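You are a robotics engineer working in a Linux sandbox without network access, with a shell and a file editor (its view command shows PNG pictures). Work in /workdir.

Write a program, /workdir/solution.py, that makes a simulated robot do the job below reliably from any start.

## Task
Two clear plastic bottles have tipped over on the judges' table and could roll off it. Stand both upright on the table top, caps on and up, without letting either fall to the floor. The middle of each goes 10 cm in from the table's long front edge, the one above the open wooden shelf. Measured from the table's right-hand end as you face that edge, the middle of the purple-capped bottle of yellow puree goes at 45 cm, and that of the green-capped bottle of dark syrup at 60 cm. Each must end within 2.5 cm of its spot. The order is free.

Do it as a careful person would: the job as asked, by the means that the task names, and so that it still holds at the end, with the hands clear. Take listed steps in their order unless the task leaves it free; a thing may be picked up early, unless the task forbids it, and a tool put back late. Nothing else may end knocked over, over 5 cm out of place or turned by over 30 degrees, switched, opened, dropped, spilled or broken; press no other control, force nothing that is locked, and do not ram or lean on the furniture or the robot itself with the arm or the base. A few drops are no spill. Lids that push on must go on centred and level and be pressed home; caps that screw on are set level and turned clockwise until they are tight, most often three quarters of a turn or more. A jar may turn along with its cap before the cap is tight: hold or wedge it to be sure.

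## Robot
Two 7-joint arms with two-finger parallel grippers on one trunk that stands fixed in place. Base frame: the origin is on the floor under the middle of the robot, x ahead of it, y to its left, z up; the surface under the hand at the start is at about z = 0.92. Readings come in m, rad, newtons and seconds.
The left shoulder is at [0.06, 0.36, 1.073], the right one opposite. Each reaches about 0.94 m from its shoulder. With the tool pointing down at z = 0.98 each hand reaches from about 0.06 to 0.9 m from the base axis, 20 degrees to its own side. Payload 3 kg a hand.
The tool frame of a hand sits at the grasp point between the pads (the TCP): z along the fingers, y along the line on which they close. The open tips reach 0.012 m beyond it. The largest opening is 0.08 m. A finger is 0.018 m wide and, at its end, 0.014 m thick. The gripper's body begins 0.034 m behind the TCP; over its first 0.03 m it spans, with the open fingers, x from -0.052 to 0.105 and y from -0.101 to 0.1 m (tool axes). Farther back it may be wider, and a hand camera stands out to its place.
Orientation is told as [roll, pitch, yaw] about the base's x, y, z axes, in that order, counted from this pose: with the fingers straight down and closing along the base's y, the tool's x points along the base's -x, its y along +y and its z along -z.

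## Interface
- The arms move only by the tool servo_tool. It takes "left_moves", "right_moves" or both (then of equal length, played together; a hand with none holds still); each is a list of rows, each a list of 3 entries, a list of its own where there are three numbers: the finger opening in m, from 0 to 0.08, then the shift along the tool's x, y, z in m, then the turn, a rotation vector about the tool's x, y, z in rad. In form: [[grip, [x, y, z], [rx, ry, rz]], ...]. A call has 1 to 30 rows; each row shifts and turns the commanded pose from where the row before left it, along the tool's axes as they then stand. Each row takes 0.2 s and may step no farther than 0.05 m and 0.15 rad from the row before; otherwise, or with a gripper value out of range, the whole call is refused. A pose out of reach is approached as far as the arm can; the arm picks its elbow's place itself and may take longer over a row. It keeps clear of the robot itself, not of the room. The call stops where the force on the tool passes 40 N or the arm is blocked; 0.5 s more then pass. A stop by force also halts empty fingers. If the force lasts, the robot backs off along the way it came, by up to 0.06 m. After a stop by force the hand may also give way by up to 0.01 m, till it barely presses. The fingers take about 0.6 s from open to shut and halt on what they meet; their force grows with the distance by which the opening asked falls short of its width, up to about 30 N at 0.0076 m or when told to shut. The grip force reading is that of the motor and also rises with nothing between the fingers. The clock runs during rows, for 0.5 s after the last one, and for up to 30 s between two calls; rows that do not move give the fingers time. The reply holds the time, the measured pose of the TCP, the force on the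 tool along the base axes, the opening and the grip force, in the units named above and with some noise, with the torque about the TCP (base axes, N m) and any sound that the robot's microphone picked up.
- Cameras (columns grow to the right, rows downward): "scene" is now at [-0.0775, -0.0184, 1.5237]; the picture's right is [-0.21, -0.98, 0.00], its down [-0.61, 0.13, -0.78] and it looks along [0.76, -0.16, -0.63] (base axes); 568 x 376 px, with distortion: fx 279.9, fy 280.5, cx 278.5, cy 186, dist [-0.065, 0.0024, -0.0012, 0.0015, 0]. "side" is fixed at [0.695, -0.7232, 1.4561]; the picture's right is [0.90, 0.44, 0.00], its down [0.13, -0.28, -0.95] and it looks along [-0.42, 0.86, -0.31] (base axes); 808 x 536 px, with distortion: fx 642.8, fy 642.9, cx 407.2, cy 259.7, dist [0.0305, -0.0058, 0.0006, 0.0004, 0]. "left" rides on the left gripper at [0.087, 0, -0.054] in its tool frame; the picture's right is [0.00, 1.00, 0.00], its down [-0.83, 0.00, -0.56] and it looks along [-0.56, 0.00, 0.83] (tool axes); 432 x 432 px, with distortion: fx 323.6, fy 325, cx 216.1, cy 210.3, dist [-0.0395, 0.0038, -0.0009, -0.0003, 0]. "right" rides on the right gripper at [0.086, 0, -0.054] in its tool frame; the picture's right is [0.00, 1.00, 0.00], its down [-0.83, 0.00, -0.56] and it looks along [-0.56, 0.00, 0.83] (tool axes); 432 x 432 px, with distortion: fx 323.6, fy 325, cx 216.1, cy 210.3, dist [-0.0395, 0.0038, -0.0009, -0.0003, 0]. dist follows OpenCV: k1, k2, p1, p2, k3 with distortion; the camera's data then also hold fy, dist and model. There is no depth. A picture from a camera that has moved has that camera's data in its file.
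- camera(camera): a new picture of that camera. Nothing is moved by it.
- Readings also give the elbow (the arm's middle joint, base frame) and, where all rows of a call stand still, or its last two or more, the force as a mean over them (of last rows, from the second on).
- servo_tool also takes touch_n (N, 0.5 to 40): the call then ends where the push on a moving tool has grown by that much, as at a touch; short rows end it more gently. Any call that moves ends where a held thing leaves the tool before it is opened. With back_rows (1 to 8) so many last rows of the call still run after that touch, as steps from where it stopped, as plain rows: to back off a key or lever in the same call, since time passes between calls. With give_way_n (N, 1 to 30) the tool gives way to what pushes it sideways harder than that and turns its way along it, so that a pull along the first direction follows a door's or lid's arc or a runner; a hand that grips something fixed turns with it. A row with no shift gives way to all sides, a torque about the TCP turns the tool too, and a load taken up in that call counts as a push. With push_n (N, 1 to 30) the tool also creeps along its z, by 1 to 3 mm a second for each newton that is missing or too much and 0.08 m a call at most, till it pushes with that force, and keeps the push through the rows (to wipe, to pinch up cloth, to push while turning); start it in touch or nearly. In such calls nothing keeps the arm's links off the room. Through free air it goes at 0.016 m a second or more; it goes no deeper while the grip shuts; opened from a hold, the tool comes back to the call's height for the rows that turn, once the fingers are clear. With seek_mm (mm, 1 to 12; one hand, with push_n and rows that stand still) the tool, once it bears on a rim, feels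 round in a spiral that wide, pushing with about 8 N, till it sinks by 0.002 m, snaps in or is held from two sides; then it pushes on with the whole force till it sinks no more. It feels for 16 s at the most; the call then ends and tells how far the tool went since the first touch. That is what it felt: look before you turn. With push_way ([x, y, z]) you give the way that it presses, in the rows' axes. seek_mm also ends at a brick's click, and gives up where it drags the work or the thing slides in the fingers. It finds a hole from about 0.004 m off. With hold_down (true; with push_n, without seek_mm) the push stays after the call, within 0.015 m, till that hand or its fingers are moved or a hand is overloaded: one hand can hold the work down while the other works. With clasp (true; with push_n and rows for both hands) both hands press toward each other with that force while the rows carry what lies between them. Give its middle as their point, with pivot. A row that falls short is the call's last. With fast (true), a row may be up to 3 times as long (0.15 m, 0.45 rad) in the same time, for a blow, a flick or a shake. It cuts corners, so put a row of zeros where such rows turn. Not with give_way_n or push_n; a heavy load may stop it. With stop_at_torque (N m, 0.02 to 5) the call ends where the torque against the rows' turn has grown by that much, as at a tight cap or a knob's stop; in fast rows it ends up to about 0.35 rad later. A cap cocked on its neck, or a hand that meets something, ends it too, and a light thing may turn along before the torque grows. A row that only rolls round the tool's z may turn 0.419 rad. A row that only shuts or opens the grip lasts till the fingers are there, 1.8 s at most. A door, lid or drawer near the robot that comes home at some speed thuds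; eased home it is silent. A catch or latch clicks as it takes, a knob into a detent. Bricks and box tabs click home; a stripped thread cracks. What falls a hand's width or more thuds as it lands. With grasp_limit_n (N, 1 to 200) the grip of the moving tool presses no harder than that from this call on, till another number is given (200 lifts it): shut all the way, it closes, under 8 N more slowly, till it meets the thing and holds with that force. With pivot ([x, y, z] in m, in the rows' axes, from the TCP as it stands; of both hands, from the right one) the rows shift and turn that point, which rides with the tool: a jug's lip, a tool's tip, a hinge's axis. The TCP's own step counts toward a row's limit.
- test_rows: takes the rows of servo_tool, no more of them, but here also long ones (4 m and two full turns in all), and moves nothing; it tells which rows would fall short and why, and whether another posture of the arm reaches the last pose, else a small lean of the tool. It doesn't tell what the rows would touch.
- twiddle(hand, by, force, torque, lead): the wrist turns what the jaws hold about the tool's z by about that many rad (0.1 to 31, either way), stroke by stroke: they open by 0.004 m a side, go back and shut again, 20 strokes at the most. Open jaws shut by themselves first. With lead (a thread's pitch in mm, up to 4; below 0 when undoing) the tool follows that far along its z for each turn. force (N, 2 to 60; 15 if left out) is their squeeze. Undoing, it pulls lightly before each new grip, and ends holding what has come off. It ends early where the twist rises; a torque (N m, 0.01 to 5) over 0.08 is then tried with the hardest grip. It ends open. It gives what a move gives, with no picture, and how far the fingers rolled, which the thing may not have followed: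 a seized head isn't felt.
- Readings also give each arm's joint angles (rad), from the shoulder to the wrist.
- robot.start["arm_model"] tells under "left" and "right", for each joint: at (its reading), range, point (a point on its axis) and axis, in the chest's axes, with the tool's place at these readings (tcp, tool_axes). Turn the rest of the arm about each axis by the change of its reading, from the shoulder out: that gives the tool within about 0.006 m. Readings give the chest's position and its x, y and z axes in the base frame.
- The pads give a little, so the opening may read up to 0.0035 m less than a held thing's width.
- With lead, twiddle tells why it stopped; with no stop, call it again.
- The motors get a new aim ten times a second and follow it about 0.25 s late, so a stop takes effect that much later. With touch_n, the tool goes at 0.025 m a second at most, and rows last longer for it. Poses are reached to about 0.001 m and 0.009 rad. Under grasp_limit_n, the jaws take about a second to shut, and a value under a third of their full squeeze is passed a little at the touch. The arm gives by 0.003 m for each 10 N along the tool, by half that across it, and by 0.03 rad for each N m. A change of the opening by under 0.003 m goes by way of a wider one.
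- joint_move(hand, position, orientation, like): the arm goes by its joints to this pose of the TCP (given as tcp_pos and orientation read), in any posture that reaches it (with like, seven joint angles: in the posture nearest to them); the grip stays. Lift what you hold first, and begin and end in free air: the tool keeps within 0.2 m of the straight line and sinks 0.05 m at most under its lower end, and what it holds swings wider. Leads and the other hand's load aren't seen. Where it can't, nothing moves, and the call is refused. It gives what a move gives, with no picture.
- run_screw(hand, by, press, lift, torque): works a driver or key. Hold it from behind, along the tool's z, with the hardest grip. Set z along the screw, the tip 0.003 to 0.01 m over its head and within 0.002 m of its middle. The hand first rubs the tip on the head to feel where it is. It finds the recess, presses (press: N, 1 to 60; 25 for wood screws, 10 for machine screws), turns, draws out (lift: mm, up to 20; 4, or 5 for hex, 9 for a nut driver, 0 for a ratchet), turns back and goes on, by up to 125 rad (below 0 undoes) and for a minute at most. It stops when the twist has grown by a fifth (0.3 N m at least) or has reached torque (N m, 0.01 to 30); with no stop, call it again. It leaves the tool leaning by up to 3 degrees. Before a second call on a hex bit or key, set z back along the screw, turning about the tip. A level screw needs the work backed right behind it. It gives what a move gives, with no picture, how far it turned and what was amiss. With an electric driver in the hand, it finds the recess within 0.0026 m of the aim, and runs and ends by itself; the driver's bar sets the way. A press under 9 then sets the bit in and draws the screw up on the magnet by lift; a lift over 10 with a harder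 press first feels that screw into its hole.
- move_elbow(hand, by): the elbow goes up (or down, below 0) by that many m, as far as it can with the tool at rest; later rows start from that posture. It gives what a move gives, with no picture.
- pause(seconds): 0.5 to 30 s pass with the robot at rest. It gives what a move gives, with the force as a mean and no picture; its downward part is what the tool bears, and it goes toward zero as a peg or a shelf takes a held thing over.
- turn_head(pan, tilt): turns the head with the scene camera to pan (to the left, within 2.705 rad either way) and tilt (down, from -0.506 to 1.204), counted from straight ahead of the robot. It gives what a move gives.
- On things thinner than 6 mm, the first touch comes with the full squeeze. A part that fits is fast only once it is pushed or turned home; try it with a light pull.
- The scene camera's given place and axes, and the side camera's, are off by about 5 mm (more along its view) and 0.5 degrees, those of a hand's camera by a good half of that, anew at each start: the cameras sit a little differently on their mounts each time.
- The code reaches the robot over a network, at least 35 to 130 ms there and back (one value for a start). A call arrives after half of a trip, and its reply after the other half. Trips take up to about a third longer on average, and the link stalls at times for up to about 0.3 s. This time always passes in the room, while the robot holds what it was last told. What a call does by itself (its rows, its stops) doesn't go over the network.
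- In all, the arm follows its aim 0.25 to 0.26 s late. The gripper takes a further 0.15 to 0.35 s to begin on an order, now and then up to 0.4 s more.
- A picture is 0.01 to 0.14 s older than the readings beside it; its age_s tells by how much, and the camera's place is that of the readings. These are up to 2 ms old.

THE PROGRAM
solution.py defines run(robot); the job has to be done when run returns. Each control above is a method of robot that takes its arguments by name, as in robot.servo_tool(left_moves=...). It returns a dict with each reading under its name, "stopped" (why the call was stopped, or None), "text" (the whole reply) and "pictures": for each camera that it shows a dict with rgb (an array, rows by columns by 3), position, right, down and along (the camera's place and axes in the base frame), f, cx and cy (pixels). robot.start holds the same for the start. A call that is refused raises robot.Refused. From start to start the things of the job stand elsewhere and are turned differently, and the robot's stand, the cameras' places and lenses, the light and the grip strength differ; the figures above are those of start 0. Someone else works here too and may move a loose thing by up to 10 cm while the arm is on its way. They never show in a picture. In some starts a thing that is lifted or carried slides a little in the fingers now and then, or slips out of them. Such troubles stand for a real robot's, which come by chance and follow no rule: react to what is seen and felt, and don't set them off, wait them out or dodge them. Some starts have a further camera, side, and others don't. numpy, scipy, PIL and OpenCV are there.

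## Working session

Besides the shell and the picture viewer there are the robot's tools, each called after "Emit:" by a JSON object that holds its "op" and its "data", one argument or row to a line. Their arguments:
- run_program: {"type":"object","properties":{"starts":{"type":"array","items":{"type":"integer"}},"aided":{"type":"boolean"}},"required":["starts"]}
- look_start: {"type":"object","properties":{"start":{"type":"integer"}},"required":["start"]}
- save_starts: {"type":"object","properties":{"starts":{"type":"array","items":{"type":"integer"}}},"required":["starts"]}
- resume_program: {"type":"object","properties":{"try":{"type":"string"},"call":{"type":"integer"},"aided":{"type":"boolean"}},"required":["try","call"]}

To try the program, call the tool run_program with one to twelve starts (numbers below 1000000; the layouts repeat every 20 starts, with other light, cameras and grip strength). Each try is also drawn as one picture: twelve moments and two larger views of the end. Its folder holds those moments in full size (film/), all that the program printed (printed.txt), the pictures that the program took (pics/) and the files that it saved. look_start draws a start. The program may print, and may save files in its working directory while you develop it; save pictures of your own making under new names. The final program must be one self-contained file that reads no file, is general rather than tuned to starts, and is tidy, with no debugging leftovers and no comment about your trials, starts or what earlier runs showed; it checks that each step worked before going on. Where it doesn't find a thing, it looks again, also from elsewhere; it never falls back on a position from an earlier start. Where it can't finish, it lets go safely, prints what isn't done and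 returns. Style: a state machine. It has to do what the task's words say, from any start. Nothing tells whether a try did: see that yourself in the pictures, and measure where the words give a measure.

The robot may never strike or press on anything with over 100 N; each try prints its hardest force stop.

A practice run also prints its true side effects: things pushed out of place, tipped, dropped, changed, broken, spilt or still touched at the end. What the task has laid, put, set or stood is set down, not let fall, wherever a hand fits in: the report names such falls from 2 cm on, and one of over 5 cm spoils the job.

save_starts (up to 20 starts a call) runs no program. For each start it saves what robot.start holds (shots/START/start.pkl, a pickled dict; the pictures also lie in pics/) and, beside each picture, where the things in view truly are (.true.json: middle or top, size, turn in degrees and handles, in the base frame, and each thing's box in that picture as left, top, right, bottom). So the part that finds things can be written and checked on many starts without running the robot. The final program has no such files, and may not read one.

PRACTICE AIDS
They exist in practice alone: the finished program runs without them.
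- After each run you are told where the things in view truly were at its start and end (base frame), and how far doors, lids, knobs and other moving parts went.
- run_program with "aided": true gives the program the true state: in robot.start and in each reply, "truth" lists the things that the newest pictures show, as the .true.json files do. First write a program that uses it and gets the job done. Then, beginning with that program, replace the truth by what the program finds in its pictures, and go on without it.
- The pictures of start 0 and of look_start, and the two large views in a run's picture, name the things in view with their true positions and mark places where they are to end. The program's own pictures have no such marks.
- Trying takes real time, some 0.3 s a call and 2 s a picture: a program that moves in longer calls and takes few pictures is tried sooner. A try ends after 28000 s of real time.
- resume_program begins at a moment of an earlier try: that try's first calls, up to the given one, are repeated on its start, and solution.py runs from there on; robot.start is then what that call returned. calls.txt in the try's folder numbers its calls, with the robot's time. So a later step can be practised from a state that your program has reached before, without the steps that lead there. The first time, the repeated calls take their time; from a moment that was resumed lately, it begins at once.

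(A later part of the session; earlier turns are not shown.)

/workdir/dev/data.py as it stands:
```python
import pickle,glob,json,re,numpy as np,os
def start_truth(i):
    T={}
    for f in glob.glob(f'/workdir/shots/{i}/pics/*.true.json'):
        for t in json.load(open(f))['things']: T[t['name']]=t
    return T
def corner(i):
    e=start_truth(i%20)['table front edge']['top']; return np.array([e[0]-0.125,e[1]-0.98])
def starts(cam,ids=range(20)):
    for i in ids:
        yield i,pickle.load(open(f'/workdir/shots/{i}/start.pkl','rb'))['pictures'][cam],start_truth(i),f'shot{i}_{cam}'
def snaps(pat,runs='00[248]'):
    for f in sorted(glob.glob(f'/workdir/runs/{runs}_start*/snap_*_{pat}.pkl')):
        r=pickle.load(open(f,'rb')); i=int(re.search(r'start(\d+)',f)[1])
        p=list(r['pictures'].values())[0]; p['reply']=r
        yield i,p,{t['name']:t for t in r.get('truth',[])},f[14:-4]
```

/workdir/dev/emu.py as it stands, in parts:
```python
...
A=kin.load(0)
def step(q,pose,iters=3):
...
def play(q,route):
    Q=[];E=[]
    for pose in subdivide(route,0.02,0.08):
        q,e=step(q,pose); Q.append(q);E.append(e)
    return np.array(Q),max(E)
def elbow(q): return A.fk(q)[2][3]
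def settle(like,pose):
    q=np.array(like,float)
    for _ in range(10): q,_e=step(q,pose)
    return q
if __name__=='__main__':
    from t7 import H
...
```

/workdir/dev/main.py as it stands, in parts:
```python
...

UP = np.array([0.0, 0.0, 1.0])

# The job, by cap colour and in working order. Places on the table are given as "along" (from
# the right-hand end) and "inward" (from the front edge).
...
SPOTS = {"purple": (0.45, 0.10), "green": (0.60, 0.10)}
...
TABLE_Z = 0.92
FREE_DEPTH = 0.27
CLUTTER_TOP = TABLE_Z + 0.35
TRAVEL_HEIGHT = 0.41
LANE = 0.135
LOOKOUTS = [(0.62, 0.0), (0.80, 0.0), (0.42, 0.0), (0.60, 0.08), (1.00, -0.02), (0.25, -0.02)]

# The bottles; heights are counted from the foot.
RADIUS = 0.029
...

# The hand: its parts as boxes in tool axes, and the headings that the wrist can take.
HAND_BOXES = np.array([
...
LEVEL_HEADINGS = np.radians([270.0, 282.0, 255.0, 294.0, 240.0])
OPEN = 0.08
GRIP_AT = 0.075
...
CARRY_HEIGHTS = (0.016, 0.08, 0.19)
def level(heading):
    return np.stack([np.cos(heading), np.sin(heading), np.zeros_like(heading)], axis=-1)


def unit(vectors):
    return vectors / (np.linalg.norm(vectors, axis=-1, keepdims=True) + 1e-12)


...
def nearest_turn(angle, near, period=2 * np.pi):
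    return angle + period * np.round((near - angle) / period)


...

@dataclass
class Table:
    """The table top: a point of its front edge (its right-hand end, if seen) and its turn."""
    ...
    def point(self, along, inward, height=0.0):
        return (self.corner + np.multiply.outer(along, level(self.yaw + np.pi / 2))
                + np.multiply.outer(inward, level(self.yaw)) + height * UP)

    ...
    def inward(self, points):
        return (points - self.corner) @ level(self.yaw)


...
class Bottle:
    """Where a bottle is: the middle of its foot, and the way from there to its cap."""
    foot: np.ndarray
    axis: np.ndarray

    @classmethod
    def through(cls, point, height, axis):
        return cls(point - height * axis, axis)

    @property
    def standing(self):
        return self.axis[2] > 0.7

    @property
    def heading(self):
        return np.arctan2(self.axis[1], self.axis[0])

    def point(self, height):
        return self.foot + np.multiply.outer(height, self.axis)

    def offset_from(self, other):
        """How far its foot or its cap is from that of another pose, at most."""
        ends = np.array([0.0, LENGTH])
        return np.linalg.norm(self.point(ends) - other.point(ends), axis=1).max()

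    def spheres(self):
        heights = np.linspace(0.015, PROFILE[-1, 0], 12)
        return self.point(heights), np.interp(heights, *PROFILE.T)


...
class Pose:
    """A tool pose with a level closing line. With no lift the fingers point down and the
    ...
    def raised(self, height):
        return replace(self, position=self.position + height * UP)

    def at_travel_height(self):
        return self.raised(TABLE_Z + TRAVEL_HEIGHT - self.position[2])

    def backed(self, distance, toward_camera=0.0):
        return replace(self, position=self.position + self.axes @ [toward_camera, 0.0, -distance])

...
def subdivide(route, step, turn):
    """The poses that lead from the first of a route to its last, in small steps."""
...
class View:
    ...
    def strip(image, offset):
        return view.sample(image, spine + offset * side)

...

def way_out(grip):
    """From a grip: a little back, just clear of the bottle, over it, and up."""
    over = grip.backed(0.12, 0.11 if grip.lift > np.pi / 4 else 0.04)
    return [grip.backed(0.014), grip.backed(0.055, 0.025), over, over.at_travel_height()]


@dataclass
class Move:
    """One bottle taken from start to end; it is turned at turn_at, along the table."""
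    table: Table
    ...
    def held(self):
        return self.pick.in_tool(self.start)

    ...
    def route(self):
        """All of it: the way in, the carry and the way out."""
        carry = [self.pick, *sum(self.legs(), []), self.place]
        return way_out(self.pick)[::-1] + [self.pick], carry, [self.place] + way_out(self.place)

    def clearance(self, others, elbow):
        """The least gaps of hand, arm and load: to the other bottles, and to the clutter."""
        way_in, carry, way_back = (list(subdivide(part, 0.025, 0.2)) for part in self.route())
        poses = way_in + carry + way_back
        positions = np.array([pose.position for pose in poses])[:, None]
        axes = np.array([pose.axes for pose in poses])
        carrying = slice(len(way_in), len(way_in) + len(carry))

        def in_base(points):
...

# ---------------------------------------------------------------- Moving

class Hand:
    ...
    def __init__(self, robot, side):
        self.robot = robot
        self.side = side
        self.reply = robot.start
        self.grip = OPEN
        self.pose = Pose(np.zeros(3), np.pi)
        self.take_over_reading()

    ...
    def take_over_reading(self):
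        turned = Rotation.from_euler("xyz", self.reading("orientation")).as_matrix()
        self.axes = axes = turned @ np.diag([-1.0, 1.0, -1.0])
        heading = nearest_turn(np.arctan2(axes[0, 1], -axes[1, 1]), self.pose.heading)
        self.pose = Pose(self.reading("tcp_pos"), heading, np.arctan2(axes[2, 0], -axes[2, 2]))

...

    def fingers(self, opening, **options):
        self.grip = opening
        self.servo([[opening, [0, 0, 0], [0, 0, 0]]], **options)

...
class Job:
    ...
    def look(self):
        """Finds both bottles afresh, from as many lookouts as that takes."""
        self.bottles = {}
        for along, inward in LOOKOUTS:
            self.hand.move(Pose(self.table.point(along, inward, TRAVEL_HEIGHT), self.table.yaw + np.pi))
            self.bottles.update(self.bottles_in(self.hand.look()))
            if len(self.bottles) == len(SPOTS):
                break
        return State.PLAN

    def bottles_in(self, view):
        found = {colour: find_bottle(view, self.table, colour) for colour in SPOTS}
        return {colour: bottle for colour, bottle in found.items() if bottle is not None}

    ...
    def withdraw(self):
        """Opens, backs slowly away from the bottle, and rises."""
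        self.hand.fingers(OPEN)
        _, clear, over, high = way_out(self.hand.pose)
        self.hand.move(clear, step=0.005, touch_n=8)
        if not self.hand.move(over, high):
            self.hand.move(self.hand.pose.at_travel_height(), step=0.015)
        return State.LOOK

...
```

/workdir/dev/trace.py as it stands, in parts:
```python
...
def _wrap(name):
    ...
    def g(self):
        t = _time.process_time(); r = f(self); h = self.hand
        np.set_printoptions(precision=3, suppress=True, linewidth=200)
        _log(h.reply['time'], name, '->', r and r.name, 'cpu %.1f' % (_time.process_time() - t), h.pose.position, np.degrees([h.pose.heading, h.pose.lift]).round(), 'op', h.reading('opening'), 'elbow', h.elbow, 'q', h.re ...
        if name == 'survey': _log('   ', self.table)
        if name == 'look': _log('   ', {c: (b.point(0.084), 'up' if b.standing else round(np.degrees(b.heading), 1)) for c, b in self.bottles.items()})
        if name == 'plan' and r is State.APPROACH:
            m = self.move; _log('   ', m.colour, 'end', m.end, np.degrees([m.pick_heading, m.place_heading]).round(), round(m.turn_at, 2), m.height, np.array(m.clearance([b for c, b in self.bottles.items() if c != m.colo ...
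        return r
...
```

```bash
cd /workdir/dev; cat > t8.py <<'E'
from emu import *
import sys
rng=np.random.default_rng(0)
cases=[]
for k in range(70):
    tb=Table(np.array([rng.choice([0.205,0.255,0.305]),rng.choice([-0.7,-0.65,-0.6]),0.92]),0.0,True)
    a=rng.uniform(0.4,0.95); kind=k%7
    col=rng.choice(['purple','green']); end=Bottle(tb.point(*SPOTS[col]),UP); H1=rng.choice(LEVEL_HEADINGS[:4])
    if kind<5:
        h=np.radians(rng.uniform(130,240)); st=Bottle.through(tb.point(a,rng.uniform(0.08,0.18),RADIUS),0.084,level(h))
        m=Move(tb,col,st,end,h,H1,rng.choice([a,SPOTS[col][0]+0.06]),0.016)
    else:
        st=Bottle(tb.point(a,rng.uniform(0.06,0.16)),UP); m=Move(tb,col,st,end,H1,H1,a,0.016)
    cases.append(m)
for q1 in map(float,sys.argv[1:]):
    like=[q1,-0.25,1.1-q1,1.65,0.05,1.72,1.1]; res=[]
    for m in cases:
        look=Pose(m.table.point(0.62,0,TRAVEL_HEIGHT),np.pi); q=settle(like,look)
        r=m.route(); Q,e=play(q,[look]+r[0]+r[1]); Q2,e2=play(Q[-1],r[2]+[look])
        el=np.array([elbow(x) for x in Q]); 
        res.append((el[:,2].min(),min(elbow(x)[2] for x in Q2),e,e2,np.minimum(A.hi-Q,Q-A.lo).min(),np.minimum(A.hi-Q,Q-A.lo).min(0).argmin()+1,el[:,1].min(),m.start.standing,m.turn_at,np.degrees(m.place_heading),m.table.corner[0]))
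    res=np.array(res,float)
    print(q1,'elbow z',np.sort(res[:,0])[:8],'out',np.sort(res[:,1])[:4],'err>',(res[:,2]>0.01).sum(),(res[:,3]>0.01).sum(),'near limit',(res[:,4]<0.05).sum(),np.bincount(res[res[:,4]<0.05,5].astype(int),minlength=8),'min elbow y',res[:,6].min().round(2))
    print(res[np.argsort(res[:,0])[:3]])
E
python3 t8.py 0.6 0.9 > o1.txt & python3 t8.py 1.2 1.5 > o2.txt; wait; cat o1.txt o2.txt
```

```text
0.6 elbow z [1.01 1.03 1.06 1.08 1.09 1.15 1.16 1.17] out [1.03 1.09 1.13 1.13] err> 22 24 near limit 22 [ 0  0  1  0  7 10  0  4] min elbow y 0.07
[[  1.01   1.25   0.72   1.08   0.     2.     0.17   1.     0.85 282.     0.2 ]
 [  1.03   1.03   2.41   2.4    0.     5.     0.09   1.     0.81 294.     0.26]
 [  1.06   1.18   0.06   2.31   0.     5.     0.3    0.     0.63 294.     0.2 ]]
0.9 elbow z [1.04 1.04 1.05 1.06 1.1  1.14 1.14 1.16] out [1.01 1.04 1.07 1.1 ] err> 24 28 near limit 23 [0 0 2 0 8 8 1 4] min elbow y 0.07
[[  1.04   1.04   1.26   2.32   0.     2.     0.07   0.     0.41 294.     0.3 ]
 [  1.04   1.01   0.86   1.79   0.     7.     0.19   0.     0.51 294.     0.3 ]
 [  1.05   1.15   0.25   0.5    0.     2.     0.19   0.     0.51 294.     0.2 ]]
1.2 elbow z [1.01 1.02 1.03 1.03 1.04 1.04 1.07 1.11] out [1.   1.01 1.04 1.05] err> 27 29 near limit 30 [ 0  5  4  0  8 11  0  2] min elbow y 0.05
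[[  1.01   1.01   0.1    0.13   0.01   2.     0.37   0.     0.85 294.     0.3 ]
 [  1.02   1.     0.06   0.54   0.01   4.     0.37   0.     0.66 282.     0.2 ]
 [  1.03   1.07   0.05   0.7    0.04   2.     0.33   0.     0.9  282.     0.3 ]]
1.5 elbow z [0.96 1.   1.   1.   1.   1.01 1.01 1.01] out [1. 1. 1. 1.] err> 32 31 near limit 32 [ 0  2  6  0 11  7  4  2] min elbow y 0.08
[[  0.96   1.03   0.99   0.53   0.     1.     0.22   0.     0.51 294.     0.2 ]
 [  1.     1.3    1.07   0.88   0.     4.     0.09   1.     0.8  294.     0.3 ]
 [  1.     1.     0.06   0.51   0.01   4.     0.22   0.     0.66 282.     0.2 ]]
```

```bash
cd /workdir/dev; cat > t9.py <<'E'
from emu import *
import sys
q1=float(sys.argv[1]); like=[q1,-0.25,1.1-q1,1.65,0.05,1.72,1.1]
al=np.arange(0.3,1.01,0.1)
def judge(Q,e):
    m=np.minimum(A.hi-Q,Q-A.lo).min(0); z=min(elbow(x)[2] for x in Q[::3])
    return f"q{m.argmin()+1}  " if m.min()<0.03 else ('err ' if e>0.01 else f"{z:.2f}")
for xe,yr in ((0.205,-0.7),(0.205,-0.6),(0.305,-0.7),(0.305,-0.6)):
    tb=Table(np.array([xe,yr,0.92]),0.0,True); look=Pose(tb.point(0.62,0,TRAVEL_HEIGHT),np.pi); q=settle(like,look)
    print(xe,yr,'along',al)
    for H1 in (240,255,270,285):
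        o1=[];o2=[]
        for a in al:
            end=Bottle(tb.point(a,0.1),UP); h=np.radians(H1)
            m=Move(tb,'g',Bottle.through(tb.point(a,0.15,RADIUS),0.084,level(np.pi)),end,np.pi,h,a,0.016); r=m.route()
            Q,e=play(q,[look]+r[0]+r[1]); Q2,e2=play(Q[-1],r[2]); o1.append(judge(Q,e)+'/'+judge(Q2,e2))
            m=Move(tb,'g',end,end,h,h,a,0.016); r=m.route(); o2.append(judge(*play(q,[look]+r[0])))
        print('  ',H1,' '.join(o1),'|',' '.join(o2))
E
python3 t9.py 0.55 > o1.txt & python3 t9.py 0.9 > o2.txt; wait; cat o1.txt o2.txt
```

```text
0.205 -0.7 along [0.3 0.4 0.5 0.6 0.7 0.8 0.9 1. ]
   240 q7  /q7   err /err  1.30/1.31 1.37/1.37 1.38/1.38 1.38/1.39 1.35/1.39 1.32/1.38 | 1.23 1.30 1.34 1.37 1.38 1.39 1.39 1.38
   255 q7  /q7   err /err  1.33/1.34 1.37/1.38 1.39/1.37 1.38/1.36 1.35/1.36 1.32/1.37 | 1.27 1.33 1.36 1.38 1.37 1.36 1.37 1.38
   270 err /err  err /err  1.33/1.34 1.37/1.34 1.39/q4   q4  /q4   q4  /1.36 1.32/1.33 | 1.28 1.33 1.37 1.34 q4   q4   q4   1.34
   285 err /err  err /err  q7  /q5   1.37/q4   1.39/q4   q4  /q4   q4  /q4   q4  /q6   | err  q5   q5   q4   q4   q4   q4   q4  
0.205 -0.6 along [0.3 0.4 0.5 0.6 0.7 0.8 0.9 1. ]
   240 err /1.30 1.31/1.30 1.36/1.37 1.38/1.38 1.38/1.39 1.35/1.39 1.32/1.38 1.29/1.34 | 1.30 1.34 1.37 1.38 1.38 1.38 1.38 1.35
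   255 err /1.32 1.33/1.33 1.37/1.38 1.38/1.37 1.38/1.36 1.35/1.36 1.32/1.37 1.29/1.35 | 1.33 1.36 1.38 1.37 1.36 1.37 1.38 1.37
   270 err /1.32 1.33/1.34 1.37/1.33 1.38/q1   q4  /q4   q4  /1.35 1.32/1.33 1.29/1.34 | 1.33 1.37 1.33 q4   q4   q4   1.35 1.36
   285 q6  /q6   q7  /q5   1.37/q4   1.38/q4   q4  /q5   q4  /q4   q4  /q6   1.29/1.29 | q5   q5   q4   q4   q4   q4   q4   1.33
0.305 -0.7 along [0.3 0.4 0.5 0.6 0.7 0.8 0.9 1. ]
   240 q3  /q3   err /1.26 err /err  1.33/1.33 1.35/1.35 1.36/1.36 1.36/1.36 1.35/1.34 | 1.18 1.25 1.30 1.34 1.35 1.36 1.36 1.35
   255 err /q5   err /1.28 err /err  1.34/1.35 1.37/1.37 1.37/1.38 1.38/1.38 1.36/1.37 | 1.23 1.30 1.34 1.36 1.38 1.38 1.38 1.37
   270 q3  /q7   err /1.30 err /err  1.34/1.37 1.38/1.37 1.39/1.37 1.39/1.38 1.38/1.38 | 1.24 1.31 1.35 1.37 1.37 1.37 1.38 1.38
   285 q5  /q5   err /1.32 err /err  1.34/1.35 1.38/1.33 1.39/1.32 1.39/1.33 1.38/1.35 | 1.25 1.31 1.35 1.35 1.33 1.32 1.33 1.36
0.305 -0.6 along [0.3 0.4 0.5 0.6 0.7 0.8 0.9 1. ]
   240 q2  /q2   err /err  1.32/1.33 1.35/1.35 1.36/1.36 1.36/1.36 1.35/1.34 1.33/1.31 | 1.26 1.31 1.34 1.35 1.36 1.36 1.35 1.31
   255 q7  /q2   err /q5   1.35/1.35 1.37/1.37 1.37/1.38 1.37/1.38 1.37/1.37 1.34/1.34 | 1.30 1.34 1.36 1.38 1.38 1.38 1.37 1.34
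   270 q7  /q7   err /err  1.35/1.37 1.37/1.37 1.39/1.37 1.39/1.38 1.38/1.38 1.36/1.36 | 1.31 1.35 1.37 1.37 1.37 1.38 1.38 1.36
   285 q7  /q6   err /err  1.35/1.35 1.37/1.33 1.39/1.32 1.39/1.33 1.38/1.35 1.37/1.38 | 1.31 1.35 1.35 1.33 1.32 1.33 1.36 1.38
0.205 -0.7 along [0.3 0.4 0.5 0.6 0.7 0.8 0.9 1. ]
   240 q6  /q6   err /1.31 1.33/1.34 1.37/1.37 1.38/1.38 1.38/1.38 1.35/1.37 1.30/1.36 | 1.24 1.30 1.34 1.37 1.38 1.38 1.38 1.37
   255 q6  /q6   err /1.33 1.34/1.36 1.37/1.38 1.39/1.36 1.38/1.33 1.35/1.32 1.30/1.32 | 1.28 1.33 1.37 1.38 1.36 1.34 1.34 1.35
   270 err /err  err /1.34 1.34/1.37 1.37/1.34 1.39/q4   q4  /q4   q4  /q4   1.26/1.26 | 1.29 1.34 1.37 1.34 q6   q4   q4   1.29
   285 err /err  err /q7   q5  /q5   1.37/1.32 1.39/q4   q4  /q5   q2  /q2   q4  /1.33 | err  q5   q5   q4   q4   q4   q4   q4  
0.205 -0.6 along [0.3 0.4 0.5 0.6 0.7 0.8 0.9 1. ]
   240 err /err  1.33/1.34 1.36/1.37 1.38/1.38 1.38/1.38 1.35/1.37 1.30/1.35 1.25/1.27 | 1.30 1.34 1.37 1.38 1.38 1.38 1.37 err 
   255 err /err  1.33/1.36 1.37/1.38 1.39/1.36 1.38/1.33 1.35/1.32 1.30/1.31 1.23/1.24 | 1.33 1.37 1.38 1.36 1.34 1.34 1.35 1.32
   270 err /err  1.33/1.37 1.37/1.34 1.39/q4   q4  /q4   q4  /q4   1.26/1.26 1.19/1.20 | 1.34 1.37 1.34 q5   q5   q4   1.30 1.30
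   285 err /err  q5  /q5   1.37/1.32 1.39/q4   q4  /q4   q5  /q2   q4  /1.33 1.15/1.16 | q5   q5   q4   q4   q2   q4   q4   1.26
0.305 -0.7 along [0.3 0.4 0.5 0.6 0.7 0.8 0.9 1. ]
   240 q4  /err  err /err  err /err  1.34/1.34 1.35/1.35 1.36/1.36 1.36/1.35 1.34/1.33 | 1.19 1.26 1.31 1.34 1.35 1.36 1.36 1.34
   255 q4  /1.23 err /err  q7  /q7   1.35/1.36 1.37/1.37 1.37/1.38 1.38/1.37 1.36/1.36 | 1.25 1.30 1.34 1.36 1.37 1.38 1.38 1.36
   270 q4  /err  err /err  q7  /q7   1.35/1.37 1.38/1.37 1.39/1.36 1.39/1.36 1.37/1.36 | 1.26 1.31 1.35 1.37 1.37 1.36 1.36 1.37
   285 q4  /q5   err /err  err /err  1.35/1.36 1.38/1.33 1.39/q4   1.39/1.30 1.36/1.32 | 1.26 1.32 1.36 1.36 1.33 q4   1.31 1.33
0.305 -0.6 along [0.3 0.4 0.5 0.6 0.7 0.8 0.9 1. ]
   240 err /1.27 err /1.30 1.33/1.34 1.35/1.35 1.36/1.36 1.36/1.35 1.35/1.33 1.31/1.29 | 1.26 1.31 1.34 1.35 1.36 1.35 1.34 1.30
   255 err /1.29 err /1.33 1.35/1.36 1.37/1.37 1.37/1.38 1.37/1.37 1.36/1.36 1.32/1.32 | 1.30 1.34 1.36 1.37 1.38 1.38 1.36 1.32
   270 err /1.31 err /1.34 1.35/1.37 1.37/1.37 1.39/1.36 1.39/1.35 1.37/1.37 1.34/1.34 | 1.31 1.35 1.37 1.37 1.36 1.36 1.37 1.34
   285 q5  /q5   err /1.35 1.35/1.36 1.37/1.33 1.39/q4   1.38/1.30 1.34/1.31 1.30/1.31 | 1.32 1.36 1.36 1.33 q4   1.31 1.33 1.35
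```

```bash
cd /workdir/dev; python3 - <<'E'
s=open('main.py').read()
# constants
a=s.index('# The hand: its parts'); b=s.index('OPEN = 0.08')
s=s[:a]+'''# The working arm: the hand's parts as boxes in tool axes, and an elbow-up posture to start from.
HAND_BOXES = np.array([
    [[-0.009, -0.055, -0.034], [0.009, -0.040, 0.012]],
    [[-0.009, 0.040, -0.034], [0.009, 0.055, 0.012]],
    [[-0.045, -0.101, -0.110], [0.045, 0.101, -0.034]],
    [[0.045, -0.035, -0.110], [0.105, 0.035, -0.034]],
])
WRIST_RADIUS = 0.05
FOREARM_RADIUS = 0.065
ELBOW_UP = [0.65, -0.25, 0.45, 1.65, 0.1, 1.72, 1.1]
LEVEL_HEADINGS = np.radians([270.0, 262.0, 252.0, 280.0])
'''+s[b:]
s=s.replace('LANE = 0.135\n','LANE = 0.135\nPARKING_LANE = 0.115\n')
a=s.index('    def clearance(self, others, elbow):'); b=s.index('# ---------------------------------------------------------------- Moving')
s=s[:a]+'''
class ArmModel:
    """Foresees the postures in which the arm follows a route: it moves its joints the least."""

    def __init__(self, start, side):
        model = start["arm_model"][side]
        chest, chest_axes = np.array(start["chest position"]), np.array(start["chest axes"])
        self.angles = np.array(model["at"])
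        self.low, self.high = np.array(model["range"]).T
        self.points = chest + np.array(model["point"]) @ chest_axes
        self.joint_axes = unit(np.array(model["axis"]) @ chest_axes)
        self.tcp = chest + np.array(model["tcp"]) @ chest_axes
        self.tool_axes = (np.array(model["tool_axes"]) @ chest_axes).T

    def place(self, angles):
        """The TCP, the tool's axes, and each joint's point and axis."""
        turns = Rotation.from_rotvec(self.joint_axes * (angles - self.angles)[:, None]).as_matrix()
        turned, shift, points, axes = np.eye(3), np.zeros(3), [], []
        for point, axis, turn in zip(self.points, self.joint_axes, turns):
            points.append(turned @ point + shift)
            axes.append(turned @ axis)
            turned = turned @ turn
            shift = points[-1] - turned @ point
        return turned @ self.tcp + shift, turned @ self.tool_axes, np.array(points), np.array(axes)

    def follow(self, angles, route):
        """Points along the forearm and the joints' whole travel, or None near a joint's limit."""
        forearm, travel = [], 0.0
        for pose in subdivide(route, 0.02, 0.06):
            tcp, tool_axes, points, axes = self.place(angles)
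            jacobian = np.hstack([np.cross(axes, tcp - points), axes]).T
            error = np.append(pose.position - tcp, Rotation.from_matrix(pose.axes @ tool_axes.T).as_rotvec())
            change = np.linalg.lstsq(jacobian, error, rcond=None)[0]
            angles, travel = angles + change, travel + np.linalg.norm(change)
            if np.abs(change).max() > 0.45 or np.minimum(angles - self.low, self.high - angles).min() < 0.06:
                return None
            forearm.append(np.linspace(points[4], points[3], 6))
        return np.array(forearm), travel


class Planner:
    """Finds a move that takes a bottle to its spot, or else one that makes room for that."""

    def __init__(self, table, hand):
        self.table = table
        self.hand = hand

    def next_move(self, bottles, colour):
        spot = Bottle(self.table.point(*SPOTS[colour]), UP)
        for height in CARRY_HEIGHTS:
            move = self.best(bottles, colour, spot, height)
            if move is not None:
                return move
            for mover, parked in self.parking_places(bottles):
                if (any(self.options(bottles, mover, parked, height))
                        and any(self.options({**bottles, mover: parked}, colour, spot, CARRY_HEIGHTS[0], 0.015))):
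                    move = self.best(bottles, mover, parked, height)
                    if move is not None:
                        return move
        return None

    def best(self, bottles, colour, end, height):
        ranked = sorted(self.options(bottles, colour, end, height), key=lambda option: option[0])
        return next((move for _, move in ranked if self.hand.can_reach(sum(move.route(), []))), None)

    def parking_places(self, bottles):
        """Other places on the strip, nearest first; a lying bottle is laid so it can't roll off."""
        places = []
        for (colour, bottle), along in product(bottles.items(), np.arange(0.25, 1.06, 0.05)):
            parked = (Bottle(self.table.point(along, PARKING_LANE), UP) if bottle.standing else Bottle.through(
                self.table.point(along, PARKING_LANE, RADIUS), GRIP_AT, level(self.table.yaw + np.pi)))
            if parked.offset_from(bottle) > 0.03:
                places.append((colour, parked))
        return sorted(places, key=lambda place: place[1].offset_from(bottles[place[0]]))

    def moves(self, colour, start, end, height):
        first, last = (self.table.along(bottle.point(GRIP_AT)) for bottle in (start, end))
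        level_headings = self.table.yaw + LEVEL_HEADINGS
        if start.standing:
            headings, turn_places = zip(level_headings, level_headings), [first]
        else:
            by_cap, by_foot = (nearest_turn(start.heading + flip, np.pi * 0.6) for flip in (0.0, np.pi))
            headings = (product([by_cap], level_headings) if end.standing
                        else [(by_cap, self.table.yaw + np.pi), (by_foot, self.table.yaw)])
            turn_places = [last, last + 0.06, last + 0.12, last + 0.2] + [first] * (abs(first - last) > 0.03)
        for (pick, place), turn_at in product(headings, turn_places):
            yield Move(self.table, colour, start, end, pick, place, turn_at, height)

    def options(self, bottles, colour, end, height, least_gap=0.004):
        """The moves to this end that touch nothing; short, smooth and roomy ones cost the least."""
        others = [bottle.spheres() for other, bottle in bottles.items() if other != colour]
        for move in self.moves(colour, bottles[colour], end, height):
            gap = self.hand_gap(move, others)
            if gap < least_gap:
                continue
            arm = self.hand.model.follow(self.hand.reading("joint angles"), sum(move.route(), [self.hand.pose]))
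            if arm is None:
                continue
            forearm, travel = arm
            gap = min(gap, self.gap(forearm, FOREARM_RADIUS, others))
            if gap >= least_gap and forearm[..., 2].min() > TABLE_Z + FOREARM_RADIUS + 0.03:
                yield 0.1 * travel + 10 * max(0.0, 0.05 - gap), move

    def gap(self, points, radii, others, clutter=True):
        """The least gap from spheres to the other bottles; below zero if they leave the strip."""
        behind = np.minimum(self.table.inward(points) - FREE_DEPTH, CLUTTER_TOP - points[..., 2]) + radii
        if clutter and behind.max() > 0:
            return -behind.max()
        gaps = [(np.linalg.norm(points[..., None, :] - centres, axis=-1) - sizes).min(axis=-1) - radii
                for centres, sizes in others]
        return np.min(gaps, initial=np.inf)

    def hand_gap(self, move, others):
        """The least gap that the hand, its wrist and its load keep during a move."""
        way_in, carry, way_back = (list(subdivide(part, 0.025, 0.2)) for part in move.route())
        positions = np.array([pose.position for pose in way_in + carry + way_back])[:, None]
        axes = np.array([pose.axes for pose in way_in + carry + way_back])

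        def in_base(points):
            return positions + np.asarray(points) @ axes.transpose(0, 2, 1)

        load, load_radii = move.held.spheres()
        gaps = [
            self.gap(in_base([corner for box in HAND_BOXES for corner in product(*box.T)]), 0.0, others),
            self.gap(in_base([[0.0, 0.0, -depth] for depth in (0.13, 0.17, 0.21)]), WRIST_RADIUS, others),
            self.gap(in_base(load)[len(way_in):-len(way_back)], load_radii, others, clutter=False),
        ]
        for centres, sizes in others:
            local = ((centres - positions) @ axes)[:, :, None]
            outside = np.maximum(np.maximum(HAND_BOXES[:, 0] - local, local - HAND_BOXES[:, 1]), 0.0)
            gaps.append((np.linalg.norm(outside, axis=3) - sizes[:, None]).min())
        return min(gaps)


'''+s[b:]
s=s.replace('''        self.reply = robot.start
        self.grip''','''        self.model = ArmModel(robot.start, side)
        self.reply = robot.start
        self.grip''')
s=s.replace('''    @property
    def elbow(self):
        return self.reading("elbow")

''','')
s=s.replace('''    def fingers(self, opening, **options):''','''    def straighten(self):
        """Takes the elbow-up posture at the present pose, as the elbow drifts from move to move."""
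        orientation = Rotation.from_matrix(self.axes @ FINGERS_DOWN).as_euler("xyz")
        try:
            self.reply = self.robot.joint_move(hand=self.side, position=self.pose.position.tolist(),
                                               orientation=orientation.tolist(), like=ELBOW_UP)
        except self.robot.Refused:
            self.reply = self.robot.move_elbow(hand=self.side, by=0.2)
        self.take_over_reading()

    def fingers(self, opening, **options):''')
s=s.replace('turned @ np.diag([-1.0, 1.0, -1.0])','turned @ FINGERS_DOWN').replace('''UP = np.array([0.0, 0.0, 1.0])
''','''UP = np.array([0.0, 0.0, 1.0])
FINGERS_DOWN = np.diag([-1.0, 1.0, -1.0])
''')
s=s.replace('''            self.bottles.update(self.bottles_in(self.hand.look()))''','''            self.hand.straighten()
            self.bottles.update(self.bottles_in(self.hand.look()))''')
open('main.py','w').write(s)
s=open('trace.py').read()
s=s.replace("h.elbow, 'q'","h.reading('elbow'), 'q'").replace("np.array(m.clearance([b for c, b in self.bottles.items() if c != m.colour], h.elbow)))","'gap %.3f' % Planner(self.table, h).hand_gap(m, [b.spheres() for c, b in self.bottles.items() if c != m.colour]))")
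open('trace.py','w').write(s)
E
cat > t7.py <<'E'
from main import *
import time,pickle,emu,sys
np.set_printoptions(precision=3,suppress=True,linewidth=200)
START=pickle.load(open('/workdir/shots/0/start.pkl','rb'))
class H:
    def __init__(s,tb):
        s.model=ArmModel(START,'left'); s.pose=Pose(tb.point(0.62,0,TRAVEL_HEIGHT),np.pi); s.q=emu.settle(ELBOW_UP,s.pose)
    def reading(s,n): return s.q
    def can_reach(s,route): s.n=len(list(subdivide(route,1.0,1.0))); return True
def ly(tb,a,i,h=None):
    if h is None: return Bottle(tb.point(a,i),UP)
    return Bottle.through(tb.point(a,i,RADIUS),0.084,level(np.radians(float(h))))
def desc(tb,b): return f"({tb.along(b.point(0.084)):.2f},{tb.inward(b.point(0.084)):.2f},{'U' if b.standing else round(np.degrees(b.heading))%360})"
def solve(tb,p,g):
    B={'purple':ly(tb,*p),'green':ly(tb,*g)}
    h=H(tb);P=Planner(tb,h);out=[desc(tb,B['purple'])+desc(tb,B['green'])]
    for k in range(6):
        todo=[c for c in SPOTS if B[c].offset_from(ly(tb,*SPOTS[c]))>0.014]
        if not todo: return out,True
        t=time.time()
        m=next((m for m in (P.next_move(B,c) for c in todo) if m),None)
        if m is None: return out+[f'NONE {time.time()-t:.0f}s'],False
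        g=P.hand_gap(m,[b.spheres() for c,b in B.items() if c!=m.colour])
        out.append(f"{m.colour[0]}>{desc(tb,m.end)} h{np.degrees(m.pick_heading):.0f}/{np.degrees(m.place_heading):.0f} t{m.turn_at:.2f}{' z%.2f'%m.height if m.height>0.02 else ''} g{min(g,1)*1000:.0f} {time.time()-t:.0f}s")
        B={**B,m.colour:m.end}
    return out,False
def table(xe,yr): return Table(np.array([xe,yr,0.92]),0.0,True)
p0,g0=(0.654,0.162,180),(0.796,0.186,185)
if __name__=='__main__':
  if sys.argv[1]=='n':
    for xe in (0.205,0.255,0.305):
      for yr in (-0.7,-0.65,-0.6): print(xe,yr,*solve(table(xe,yr),p0,g0))
  else:
    tb=table(0.255,-0.65)
    for p,g in ((p0,(0.75,0.15,185)),((0.5,0.13,270),g0),((0.5,0.13),g0),((0.5,0.13),(0.6,0.1)),((0.4,0.13,220),(0.6,0.1)),((0.8,0.15,180),(0.6,0.15,180))):
      print(*solve(tb,p,g))
E
python3 t7.py n > o1.txt & python3 t7.py x > o2.txt; wait; cat o1.txt o2.txt
```

```text
Traceback (most recent call last):
  File "/workdir/dev/t7.py", line 32, in <module>
    for yr in (-0.7,-0.65,-0.6): print(xe,yr,*solve(table(xe,yr),p0,g0))
                                              ~~~~~^^^^^^^^^^^^^^^^^^^^
  File "/workdir/dev/t7.py", line 21, in solve
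    m=next((m for m in (P.next_move(B,c) for c in todo) if m),None)
Traceback (most recent call last):
  File "/workdir/dev/t7.py", line 21, in <genexpr>
    m=next((m for m in (P.next_move(B,c) for c in todo) if m),None)
                       ^^^^^^^^^^^^^^^^^^^^^^^^^^^^^^^^
  File "/workdir/dev/t7.py", line 21, in <genexpr>
    m=next((m for m in (P.next_move(B,c) for c in todo) if m),None)
                        ~~~~~~~~~~~^^^^^
  File "/workdir/dev/main.py", line 485, in next_move
    move = self.best(bottles, colour, spot, height)
  File "/workdir/dev/main.py", line 497, in best
    ranked = sorted(self.options(bottles, colour, end, height), key=lambda option: option[0])
  File "/workdir/dev/main.py", line 526, in options
    for move in self.moves(colour, bottles[colour], end, height):
                ~~~~~~~~~~^^^^^^^^^^^^^^^^^^^^^^^^^^^^^^^^^^^^^^
  File "/workdir/dev/main.py", line 519, in moves
    turn_places = [last, last + 0.06, last + 0.12, last + 0.2] + [first] * (abs(first - last) > 0.03)
                                                                 ~~~~~~~~^~~~~~~~~~~~~~~~~~~~~~~~~~~~
TypeError: can't multiply sequence by non-int of type 'numpy.bool'
  File "/workdir/dev/t7.py", line 36, in <module>
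    print(*solve(tb,p,g))
           ~~~~~^^^^^^^^
  File "/workdir/dev/t7.py", line 21, in solve
    m=next((m for m in (P.next_move(B,c) for c in todo) if m),None)
  File "/workdir/dev/t7.py", line 21, in <genexpr>
    m=next((m for m in (P.next_move(B,c) for c in todo) if m),None)
                       ^^^^^^^^^^^^^^^^^^^^^^^^^^^^^^^^
  File "/workdir/dev/t7.py", line 21, in <genexpr>
    m=next((m for m in (P.next_move(B,c) for c in todo) if m),None)
                        ~~~~~~~~~~~^^^^^
  File "/workdir/dev/main.py", line 485, in next_move
    move = self.best(bottles, colour, spot, height)
  File "/workdir/dev/main.py", line 497, in best
    ranked = sorted(self.options(bottles, colour, end, height), key=lambda option: option[0])
  File "/workdir/dev/main.py", line 526, in options
    for move in self.moves(colour, bottles[colour], end, height):
                ~~~~~~~~~~^^^^^^^^^^^^^^^^^^^^^^^^^^^^^^^^^^^^^^
  File "/workdir/dev/main.py", line 519, in moves
    turn_places = [last, last + 0.06, last + 0.12, last + 0.2] + [first] * (abs(first - last) > 0.03)
                                                                 ~~~~~~~~^~~~~~~~~~~~~~~~~~~~~~~~~~~~
TypeError: can't multiply sequence by non-int of type 'numpy.bool'
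```

```bash
cd /workdir/dev; sed -i 's/turn_places = \[last, last + 0.06, last + 0.12, last + 0.2\] + .*/turn_places = [first, last, last + 0.06, last + 0.12, last + 0.2]/' main.py; export OMP_NUM_THREADS=1; python3 t7.py n > o1.txt & python3 t7.py x > o2.txt; wait; cat o1.txt o2.txt | sed "s/'//g"
```

```text
0.205 -0.7 [(0.65,0.16,180)(0.80,0.19,185), p>(0.45,0.10,U) h180/270 t0.51 g22 0s, g>(0.60,0.10,U) h185/270 t0.80 g92 1s] True
0.205 -0.65 [(0.65,0.16,180)(0.80,0.19,185), p>(0.45,0.10,U) h180/270 t0.51 g22 1s, NONE 37s] False
0.205 -0.6 [(0.65,0.16,180)(0.80,0.19,185), p>(0.45,0.10,U) h180/270 t0.51 g22 0s, NONE 30s] False
0.255 -0.7 [(0.65,0.16,180)(0.80,0.19,185), p>(0.45,0.10,U) h180/270 t0.51 g22 0s, g>(0.60,0.10,U) h185/270 t0.80 g92 1s] True
0.255 -0.65 [(0.65,0.16,180)(0.80,0.19,185), p>(0.45,0.10,U) h180/270 t0.51 g22 0s, g>(0.60,0.10,U) h185/270 t0.80 g92 1s] True
0.255 -0.6 [(0.65,0.16,180)(0.80,0.19,185), p>(0.45,0.10,U) h180/270 t0.51 g22 0s, g>(0.60,0.10,U) h185/270 t0.80 g92 1s] True
0.305 -0.7 [(0.65,0.16,180)(0.80,0.19,185), p>(0.45,0.10,U) h180/270 t0.51 g22 0s, g>(0.60,0.10,U) h185/270 t0.80 g92 1s] True
0.305 -0.65 [(0.65,0.16,180)(0.80,0.19,185), p>(0.45,0.10,U) h180/270 t0.51 g22 0s, g>(0.60,0.10,U) h185/270 t0.80 g92 1s] True
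0.305 -0.6 [(0.65,0.16,180)(0.80,0.19,185), p>(0.45,0.10,U) h180/270 t0.51 g22 0s, g>(0.60,0.10,U) h185/270 t0.80 g92 1s] True
[(0.65,0.16,180)(0.75,0.15,185), p>(0.45,0.10,U) h180/280 t0.45 g7 0s, g>(0.60,0.10,U) h185/270 t0.75 g92 1s] True
[(0.50,0.13,270)(0.80,0.19,185), p>(0.50,0.11,180) h90/0 t0.51 g151 2s, p>(0.45,0.10,U) h180/280 t0.45 g52 1s, g>(0.60,0.10,U) h185/270 t0.80 g92 1s] True
[(0.50,0.13,U)(0.80,0.19,185), p>(0.45,0.10,U) h280/280 t0.50 g11 0s, g>(0.60,0.10,U) h185/270 t0.80 g92 1s] True
[(0.50,0.13,U)(0.60,0.10,U), g>(0.90,0.12,U) h262/262 t0.60 g46 1s, p>(0.45,0.10,U) h262/262 t0.50 g30 0s, g>(0.60,0.10,U) h262/262 t0.90 g92 0s] True
[(0.40,0.13,220)(0.60,0.10,U), NONE 13s] False
[(0.80,0.15,180)(0.60,0.15,180), g>(0.95,0.11,180) h180/180 t0.60 z0.08 g23 7s, p>(0.45,0.10,U) h180/270 t0.65 g30 1s, g>(0.60,0.10,U) h180/270 t0.72 g92 1s] True
```

```bash
cd /workdir/dev; python3 - <<'E'
s=open('main.py').read()
a=s.index('def way_out(grip):'); b=s.index('@dataclass\nclass Move')
s=s[:a]+'''def way_out(grip):
    """From a grip: a little back, just clear of the bottle, over it, and up to travel height."""
    share = np.clip(grip.lift / (np.pi / 2), 0.0, 1.0)
    over = grip.backed(0.12 - 0.05 * share, 0.04 + 0.08 * share)
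    high = Pose(np.append(over.position[:2], TABLE_Z + TRAVEL_HEIGHT), grip.heading - grip.lift / 3, grip.lift / 3)
    return [grip.backed(0.014), grip.backed(0.055, 0.025), over, high]


'''+s[b:]
s=s.replace('''    def at_travel_height(self):
        return self.raised(TABLE_Z + TRAVEL_HEIGHT - self.position[2])

''','')
s=s.replace("self.hand.move(self.hand.pose.at_travel_height(), step=0.015)","self.hand.move(self.hand.pose.raised(high.position[2] - self.hand.pose.position[2]), step=0.015)")
open('main.py','w').write(s)
E
export OMP_NUM_THREADS=1; python3 t7.py n > o1.txt & python3 t7.py x > o2.txt; wait; cat o1.txt o2.txt | sed "s/'//g"; python3 - <<'E'
from data import *
print(sorted({tuple(corner(i).round(2).tolist()) for i in range(20)}), [tuple(corner(i).round(2).tolist()) for i in range(20)])
E
```

```text
0.205 -0.7 [(0.65,0.16,180)(0.80,0.19,185), p>(0.45,0.10,U) h180/270 t0.51 g22 1s, g>(0.60,0.10,U) h185/270 t0.80 g92 1s] True
0.205 -0.65 [(0.65,0.16,180)(0.80,0.19,185), p>(0.45,0.10,U) h180/270 t0.51 g22 1s, g>(0.60,0.10,U) h185/270 t0.72 g92 1s] True
0.205 -0.6 [(0.65,0.16,180)(0.80,0.19,185), p>(0.45,0.10,U) h180/270 t0.51 g22 1s, NONE 39s] False
0.255 -0.7 [(0.65,0.16,180)(0.80,0.19,185), p>(0.45,0.10,U) h180/270 t0.51 g22 0s, g>(0.60,0.10,U) h185/270 t0.80 g92 1s] True
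0.255 -0.65 [(0.65,0.16,180)(0.80,0.19,185), p>(0.45,0.10,U) h180/270 t0.51 g22 1s, g>(0.60,0.10,U) h185/270 t0.80 g92 1s] True
0.255 -0.6 [(0.65,0.16,180)(0.80,0.19,185), p>(0.45,0.10,U) h180/270 t0.51 g22 1s, g>(0.60,0.10,U) h185/270 t0.80 g92 1s] True
0.305 -0.7 [(0.65,0.16,180)(0.80,0.19,185), p>(0.45,0.10,U) h180/270 t0.51 g22 1s, g>(0.60,0.10,U) h185/270 t0.80 g92 1s] True
0.305 -0.65 [(0.65,0.16,180)(0.80,0.19,185), p>(0.45,0.10,U) h180/270 t0.51 g22 0s, g>(0.60,0.10,U) h185/270 t0.80 g92 1s] True
0.305 -0.6 [(0.65,0.16,180)(0.80,0.19,185), p>(0.45,0.10,U) h180/270 t0.51 g22 1s, g>(0.60,0.10,U) h185/270 t0.80 g92 1s] True
[(0.65,0.16,180)(0.75,0.15,185), p>(0.45,0.10,U) h180/280 t0.45 g7 0s, g>(0.60,0.10,U) h185/270 t0.75 g92 1s] True
[(0.50,0.13,270)(0.80,0.19,185), p>(0.50,0.11,180) h90/0 t0.51 g151 3s, p>(0.45,0.10,U) h180/280 t0.45 g52 1s, g>(0.60,0.10,U) h185/270 t0.80 g92 1s] True
[(0.50,0.13,U)(0.80,0.19,185), g>(0.85,0.11,180) h185/180 t0.80 g162 1s, p>(0.45,0.10,U) h270/270 t0.50 g30 0s, g>(0.60,0.10,U) h180/270 t0.85 g92 1s] True
[(0.50,0.13,U)(0.60,0.10,U), g>(0.90,0.12,U) h262/262 t0.60 g46 1s, p>(0.45,0.10,U) h270/270 t0.50 g52 0s, g>(0.60,0.10,U) h262/262 t0.90 g92 0s] True
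[(0.40,0.13,220)(0.60,0.10,U), NONE 16s] False
[(0.80,0.15,180)(0.60,0.15,180), g>(0.95,0.11,180) h180/180 t0.60 z0.08 g23 10s, p>(0.45,0.10,U) h180/270 t0.65 g30 1s, g>(0.60,0.10,U) h180/270 t0.72 g92 1s] True
[(0.21, -0.7), (0.21, -0.65), (0.21, -0.6), (0.26, -0.7), (0.26, -0.65), (0.26, -0.6), (0.31, -0.65), (0.31, -0.6)] [(0.31, -0.65), (0.21, -0.7), (0.26, -0.7), (0.31, -0.65), (0.26, -0.65), (0.26, -0.6), (0.31, -0.65), (0.21, -0.65), (0.31, -0.65), (0.26, -0.65), (0.31, -0.65), (0.31, -0.6), (0.21, -0.6), (0.21, -0.6), (0.31, -0.6), (0.26, -0.6), (0.26, -0.7), (0.26, -0.65), (0.31, -0.65), (0.31, -0.65)]
```

```bash
cd /workdir/dev; cat > t10.py <<'E'
from t7 import *
def why(tb,p,g,col,end=None):
    B={'purple':ly(tb,*p),'green':ly(tb,*g)}; h=H(tb);P=Planner(tb,h);M=h.model
    others=[b.spheres() for c,b in B.items() if c!=col]
    for m in P.moves(col,B[col],ly(tb,*(end or SPOTS[col])),0.016):
        g=P.hand_gap(m,others); s=f"h{np.degrees(m.pick_heading):.0f}/{np.degrees(m.place_heading):.0f} t{m.turn_at:.2f} gap{g*1000:.0f}"
        if g>0:
            q=h.q; worst=(9,);big=(0,)
            for pose in subdivide(sum(m.route(),[h.pose]),0.02,0.06):
                q1,_=emu.step(q,pose,1); d=np.abs(q1-q).max(); q=q1; mg=np.minimum(q-M.low,M.high-q)
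                w=f"@a{tb.along(pose.position):.2f} z{pose.position[2]:.2f} h{np.degrees(pose.heading):.0f} l{np.degrees(pose.lift):.0f}"
                worst=min(worst,(round(mg.min(),2),int(mg.argmin()+1),w)); big=max(big,(round(d,2),w))
            s+=f" lim {worst[0]} q{worst[1]} {worst[2]} | step {big[0]} {big[1]}"
        print(s)
if __name__=='__main__':
    why(table(0.205,-0.6),(0.45,0.1),g0,'green')
E
python3 t10.py
```

```text
h185/270 t0.80 gap92 lim 0.03 q4 @a0.80 z1.02 h270 l57 | step 0.11 @a0.67 z1.14 h267 l84
h185/270 t0.60 gap15 lim 0.03 q4 @a0.67 z1.08 h270 l90 | step 0.1 @a0.60 z1.01 h270 l54
h185/270 t0.66 gap73 lim 0.04 q4 @a0.66 z1.06 h270 l90 | step 0.09 @a0.67 z1.16 h264 l78
h185/270 t0.72 gap92 lim 0.04 q4 @a0.66 z1.06 h270 l90 | step 0.1 @a0.67 z1.15 h266 l81
h185/270 t0.80 gap92 lim 0.03 q4 @a0.80 z1.01 h270 l54 | step 0.11 @a0.67 z1.14 h267 l84
h185/262 t0.80 gap-1
h185/262 t0.60 gap-1
h185/262 t0.66 gap-1
h185/262 t0.72 gap-1
h185/262 t0.80 gap-1
h185/252 t0.80 gap-6
h185/252 t0.60 gap-6
h185/252 t0.66 gap-6
h185/252 t0.72 gap-6
h185/252 t0.80 gap-6
h185/280 t0.80 gap92 lim 0.01 q4 @a0.60 z0.99 h280 l90 | step 3.77 @a0.67 z1.30 h254 l39
h185/280 t0.60 gap15 lim 0.0 q4 @a0.66 z1.02 h280 l90 | step 0.92 @a0.64 z1.01 h280 l90
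h185/280 t0.66 gap73 lim 0.0 q4 @a0.64 z1.01 h280 l90 | step 0.73 @a0.66 z1.02 h280 l90
h185/280 t0.72 gap92 lim 0.0 q4 @a0.66 z1.04 h280 l90 | step 0.64 @a0.66 z1.02 h280 l90
h185/280 t0.80 gap92 lim 0.01 q4 @a0.60 z0.99 h280 l90 | step 1.58 @a0.80 z1.02 h280 l69
```

```bash
cd /workdir/dev; python3 - <<'E'
s=open('main.py').read()
s=s.replace('LANE = 0.135\nPARKING_LANE = 0.115\n','LANE = 0.12\n').replace('PARKING_LANE','LANE').replace('self.high - angles).min() < 0.06','self.high - angles).min() < 0.04')
open('main.py','w').write(s)
E
export OMP_NUM_THREADS=1; python3 t7.py n > o1.txt & python3 t7.py x > o2.txt; wait; cat o1.txt o2.txt | sed "s/'//g"; python3 -c "
from t10 import *
why(table(0.255,-0.65),(0.4,0.13,220),(0.9,0.12),'purple')"
```

```text
0.205 -0.7 [(0.65,0.16,180)(0.80,0.19,185), p>(0.45,0.10,U) h180/262 t0.51 g20 1s, g>(0.60,0.10,U) h185/262 t0.80 g92 1s] True
0.205 -0.65 [(0.65,0.16,180)(0.80,0.19,185), p>(0.45,0.10,U) h180/262 t0.51 g20 1s, g>(0.60,0.10,U) h185/262 t0.80 g92 1s] True
0.205 -0.6 [(0.65,0.16,180)(0.80,0.19,185), p>(0.45,0.10,U) h180/262 t0.45 g24 1s, g>(0.60,0.10,U) h185/262 t0.80 g92 1s] True
0.255 -0.7 [(0.65,0.16,180)(0.80,0.19,185), p>(0.45,0.10,U) h180/262 t0.51 g20 1s, g>(0.60,0.10,U) h185/262 t0.80 g92 2s] True
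0.255 -0.65 [(0.65,0.16,180)(0.80,0.19,185), p>(0.45,0.10,U) h180/262 t0.51 g20 1s, g>(0.60,0.10,U) h185/262 t0.80 g92 2s] True
0.255 -0.6 [(0.65,0.16,180)(0.80,0.19,185), p>(0.45,0.10,U) h180/262 t0.45 g24 1s, g>(0.60,0.10,U) h185/262 t0.80 g92 1s] True
0.305 -0.7 [(0.65,0.16,180)(0.80,0.19,185), p>(0.45,0.10,U) h180/262 t0.51 g20 1s, g>(0.60,0.10,U) h185/262 t0.80 g92 2s] True
0.305 -0.65 [(0.65,0.16,180)(0.80,0.19,185), p>(0.45,0.10,U) h180/262 t0.51 g20 1s, g>(0.60,0.10,U) h185/262 t0.80 g92 2s] True
0.305 -0.6 [(0.65,0.16,180)(0.80,0.19,185), p>(0.45,0.10,U) h180/262 t0.45 g24 1s, g>(0.60,0.10,U) h185/262 t0.80 g92 2s] True
[(0.65,0.16,180)(0.75,0.15,185), p>(0.45,0.10,U) h180/280 t0.45 g7 0s, g>(0.60,0.10,U) h185/262 t0.75 g92 2s] True
[(0.50,0.13,270)(0.80,0.19,185), p>(0.50,0.11,180) h90/0 t0.50 g151 2s, p>(0.45,0.10,U) h180/262 t0.50 g28 1s, g>(0.60,0.10,U) h185/262 t0.80 g92 2s] True
[(0.50,0.13,U)(0.80,0.19,185), p>(0.45,0.12,U) h280/280 t0.50 g11 0s, p>(0.45,0.10,U) h270/270 t0.45 g34 0s, g>(0.60,0.10,U) h185/262 t0.80 g92 2s] True
[(0.50,0.13,U)(0.60,0.10,U), g>(0.90,0.12,U) h270/270 t0.60 g46 1s, p>(0.45,0.10,U) h270/270 t0.50 g52 0s, g>(0.60,0.10,U) h270/270 t0.90 g92 0s] True
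[(0.40,0.13,220)(0.60,0.10,U), NONE 12s] False
[(0.80,0.15,180)(0.60,0.15,180), g>(0.95,0.11,180) h180/180 t0.60 z0.08 g22 6s, p>(0.45,0.10,U) h180/262 t0.65 g32 1s, g>(0.60,0.10,U) h180/262 t0.72 g92 1s] True
h220/270 t0.41 gap102 lim 0.0 q7 @a0.52 z1.27 h249 l48 | step 1.74 @a0.40 z1.33 h217 l0
h220/270 t0.45 gap102 lim 0.02 q4 @a0.38 z1.31 h220 l0 | step 1.74 @a0.40 z1.33 h217 l0
h220/270 t0.51 gap101 lim 0.02 q4 @a0.38 z1.31 h220 l0 | step 1.74 @a0.40 z1.33 h217 l0
h220/270 t0.57 gap41 lim 0.02 q4 @a0.38 z1.31 h220 l0 | step 1.74 @a0.40 z1.33 h217 l0
h220/270 t0.65 gap-39
h220/262 t0.41 gap105 lim 0.0 q7 @a0.52 z1.27 h241 l48 | step 1.74 @a0.40 z1.33 h217 l0
h220/262 t0.45 gap105 lim 0.02 q4 @a0.38 z1.31 h220 l0 | step 1.74 @a0.40 z1.33 h217 l0
h220/262 t0.51 gap105 lim 0.02 q4 @a0.38 z1.31 h220 l0 | step 1.74 @a0.40 z1.33 h217 l0
h220/262 t0.57 gap47 lim 0.02 q4 @a0.38 z1.31 h220 l0 | step 1.74 @a0.40 z1.33 h217 l0
h220/262 t0.65 gap-28
h220/252 t0.41 gap-2
h220/252 t0.45 gap-2
h220/252 t0.51 gap-2
h220/252 t0.57 gap-2
h220/252 t0.65 gap-2
h220/280 t0.41 gap117 lim 0.0 q6 @a0.41 z1.01 h280 l78 | step 1.74 @a0.40 z1.33 h217 l0
h220/280 t0.45 gap117 lim 0.02 q4 @a0.38 z1.31 h220 l0 | step 1.74 @a0.40 z1.33 h217 l0
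h220/280 t0.51 gap108 lim 0.02 q4 @a0.38 z1.31 h220 l0 | step 1.74 @a0.40 z1.33 h217 l0
h220/280 t0.57 gap49 lim 0.02 q4 @a0.38 z1.31 h220 l0 | step 1.74 @a0.40 z1.33 h217 l0
h220/280 t0.65 gap-22
```

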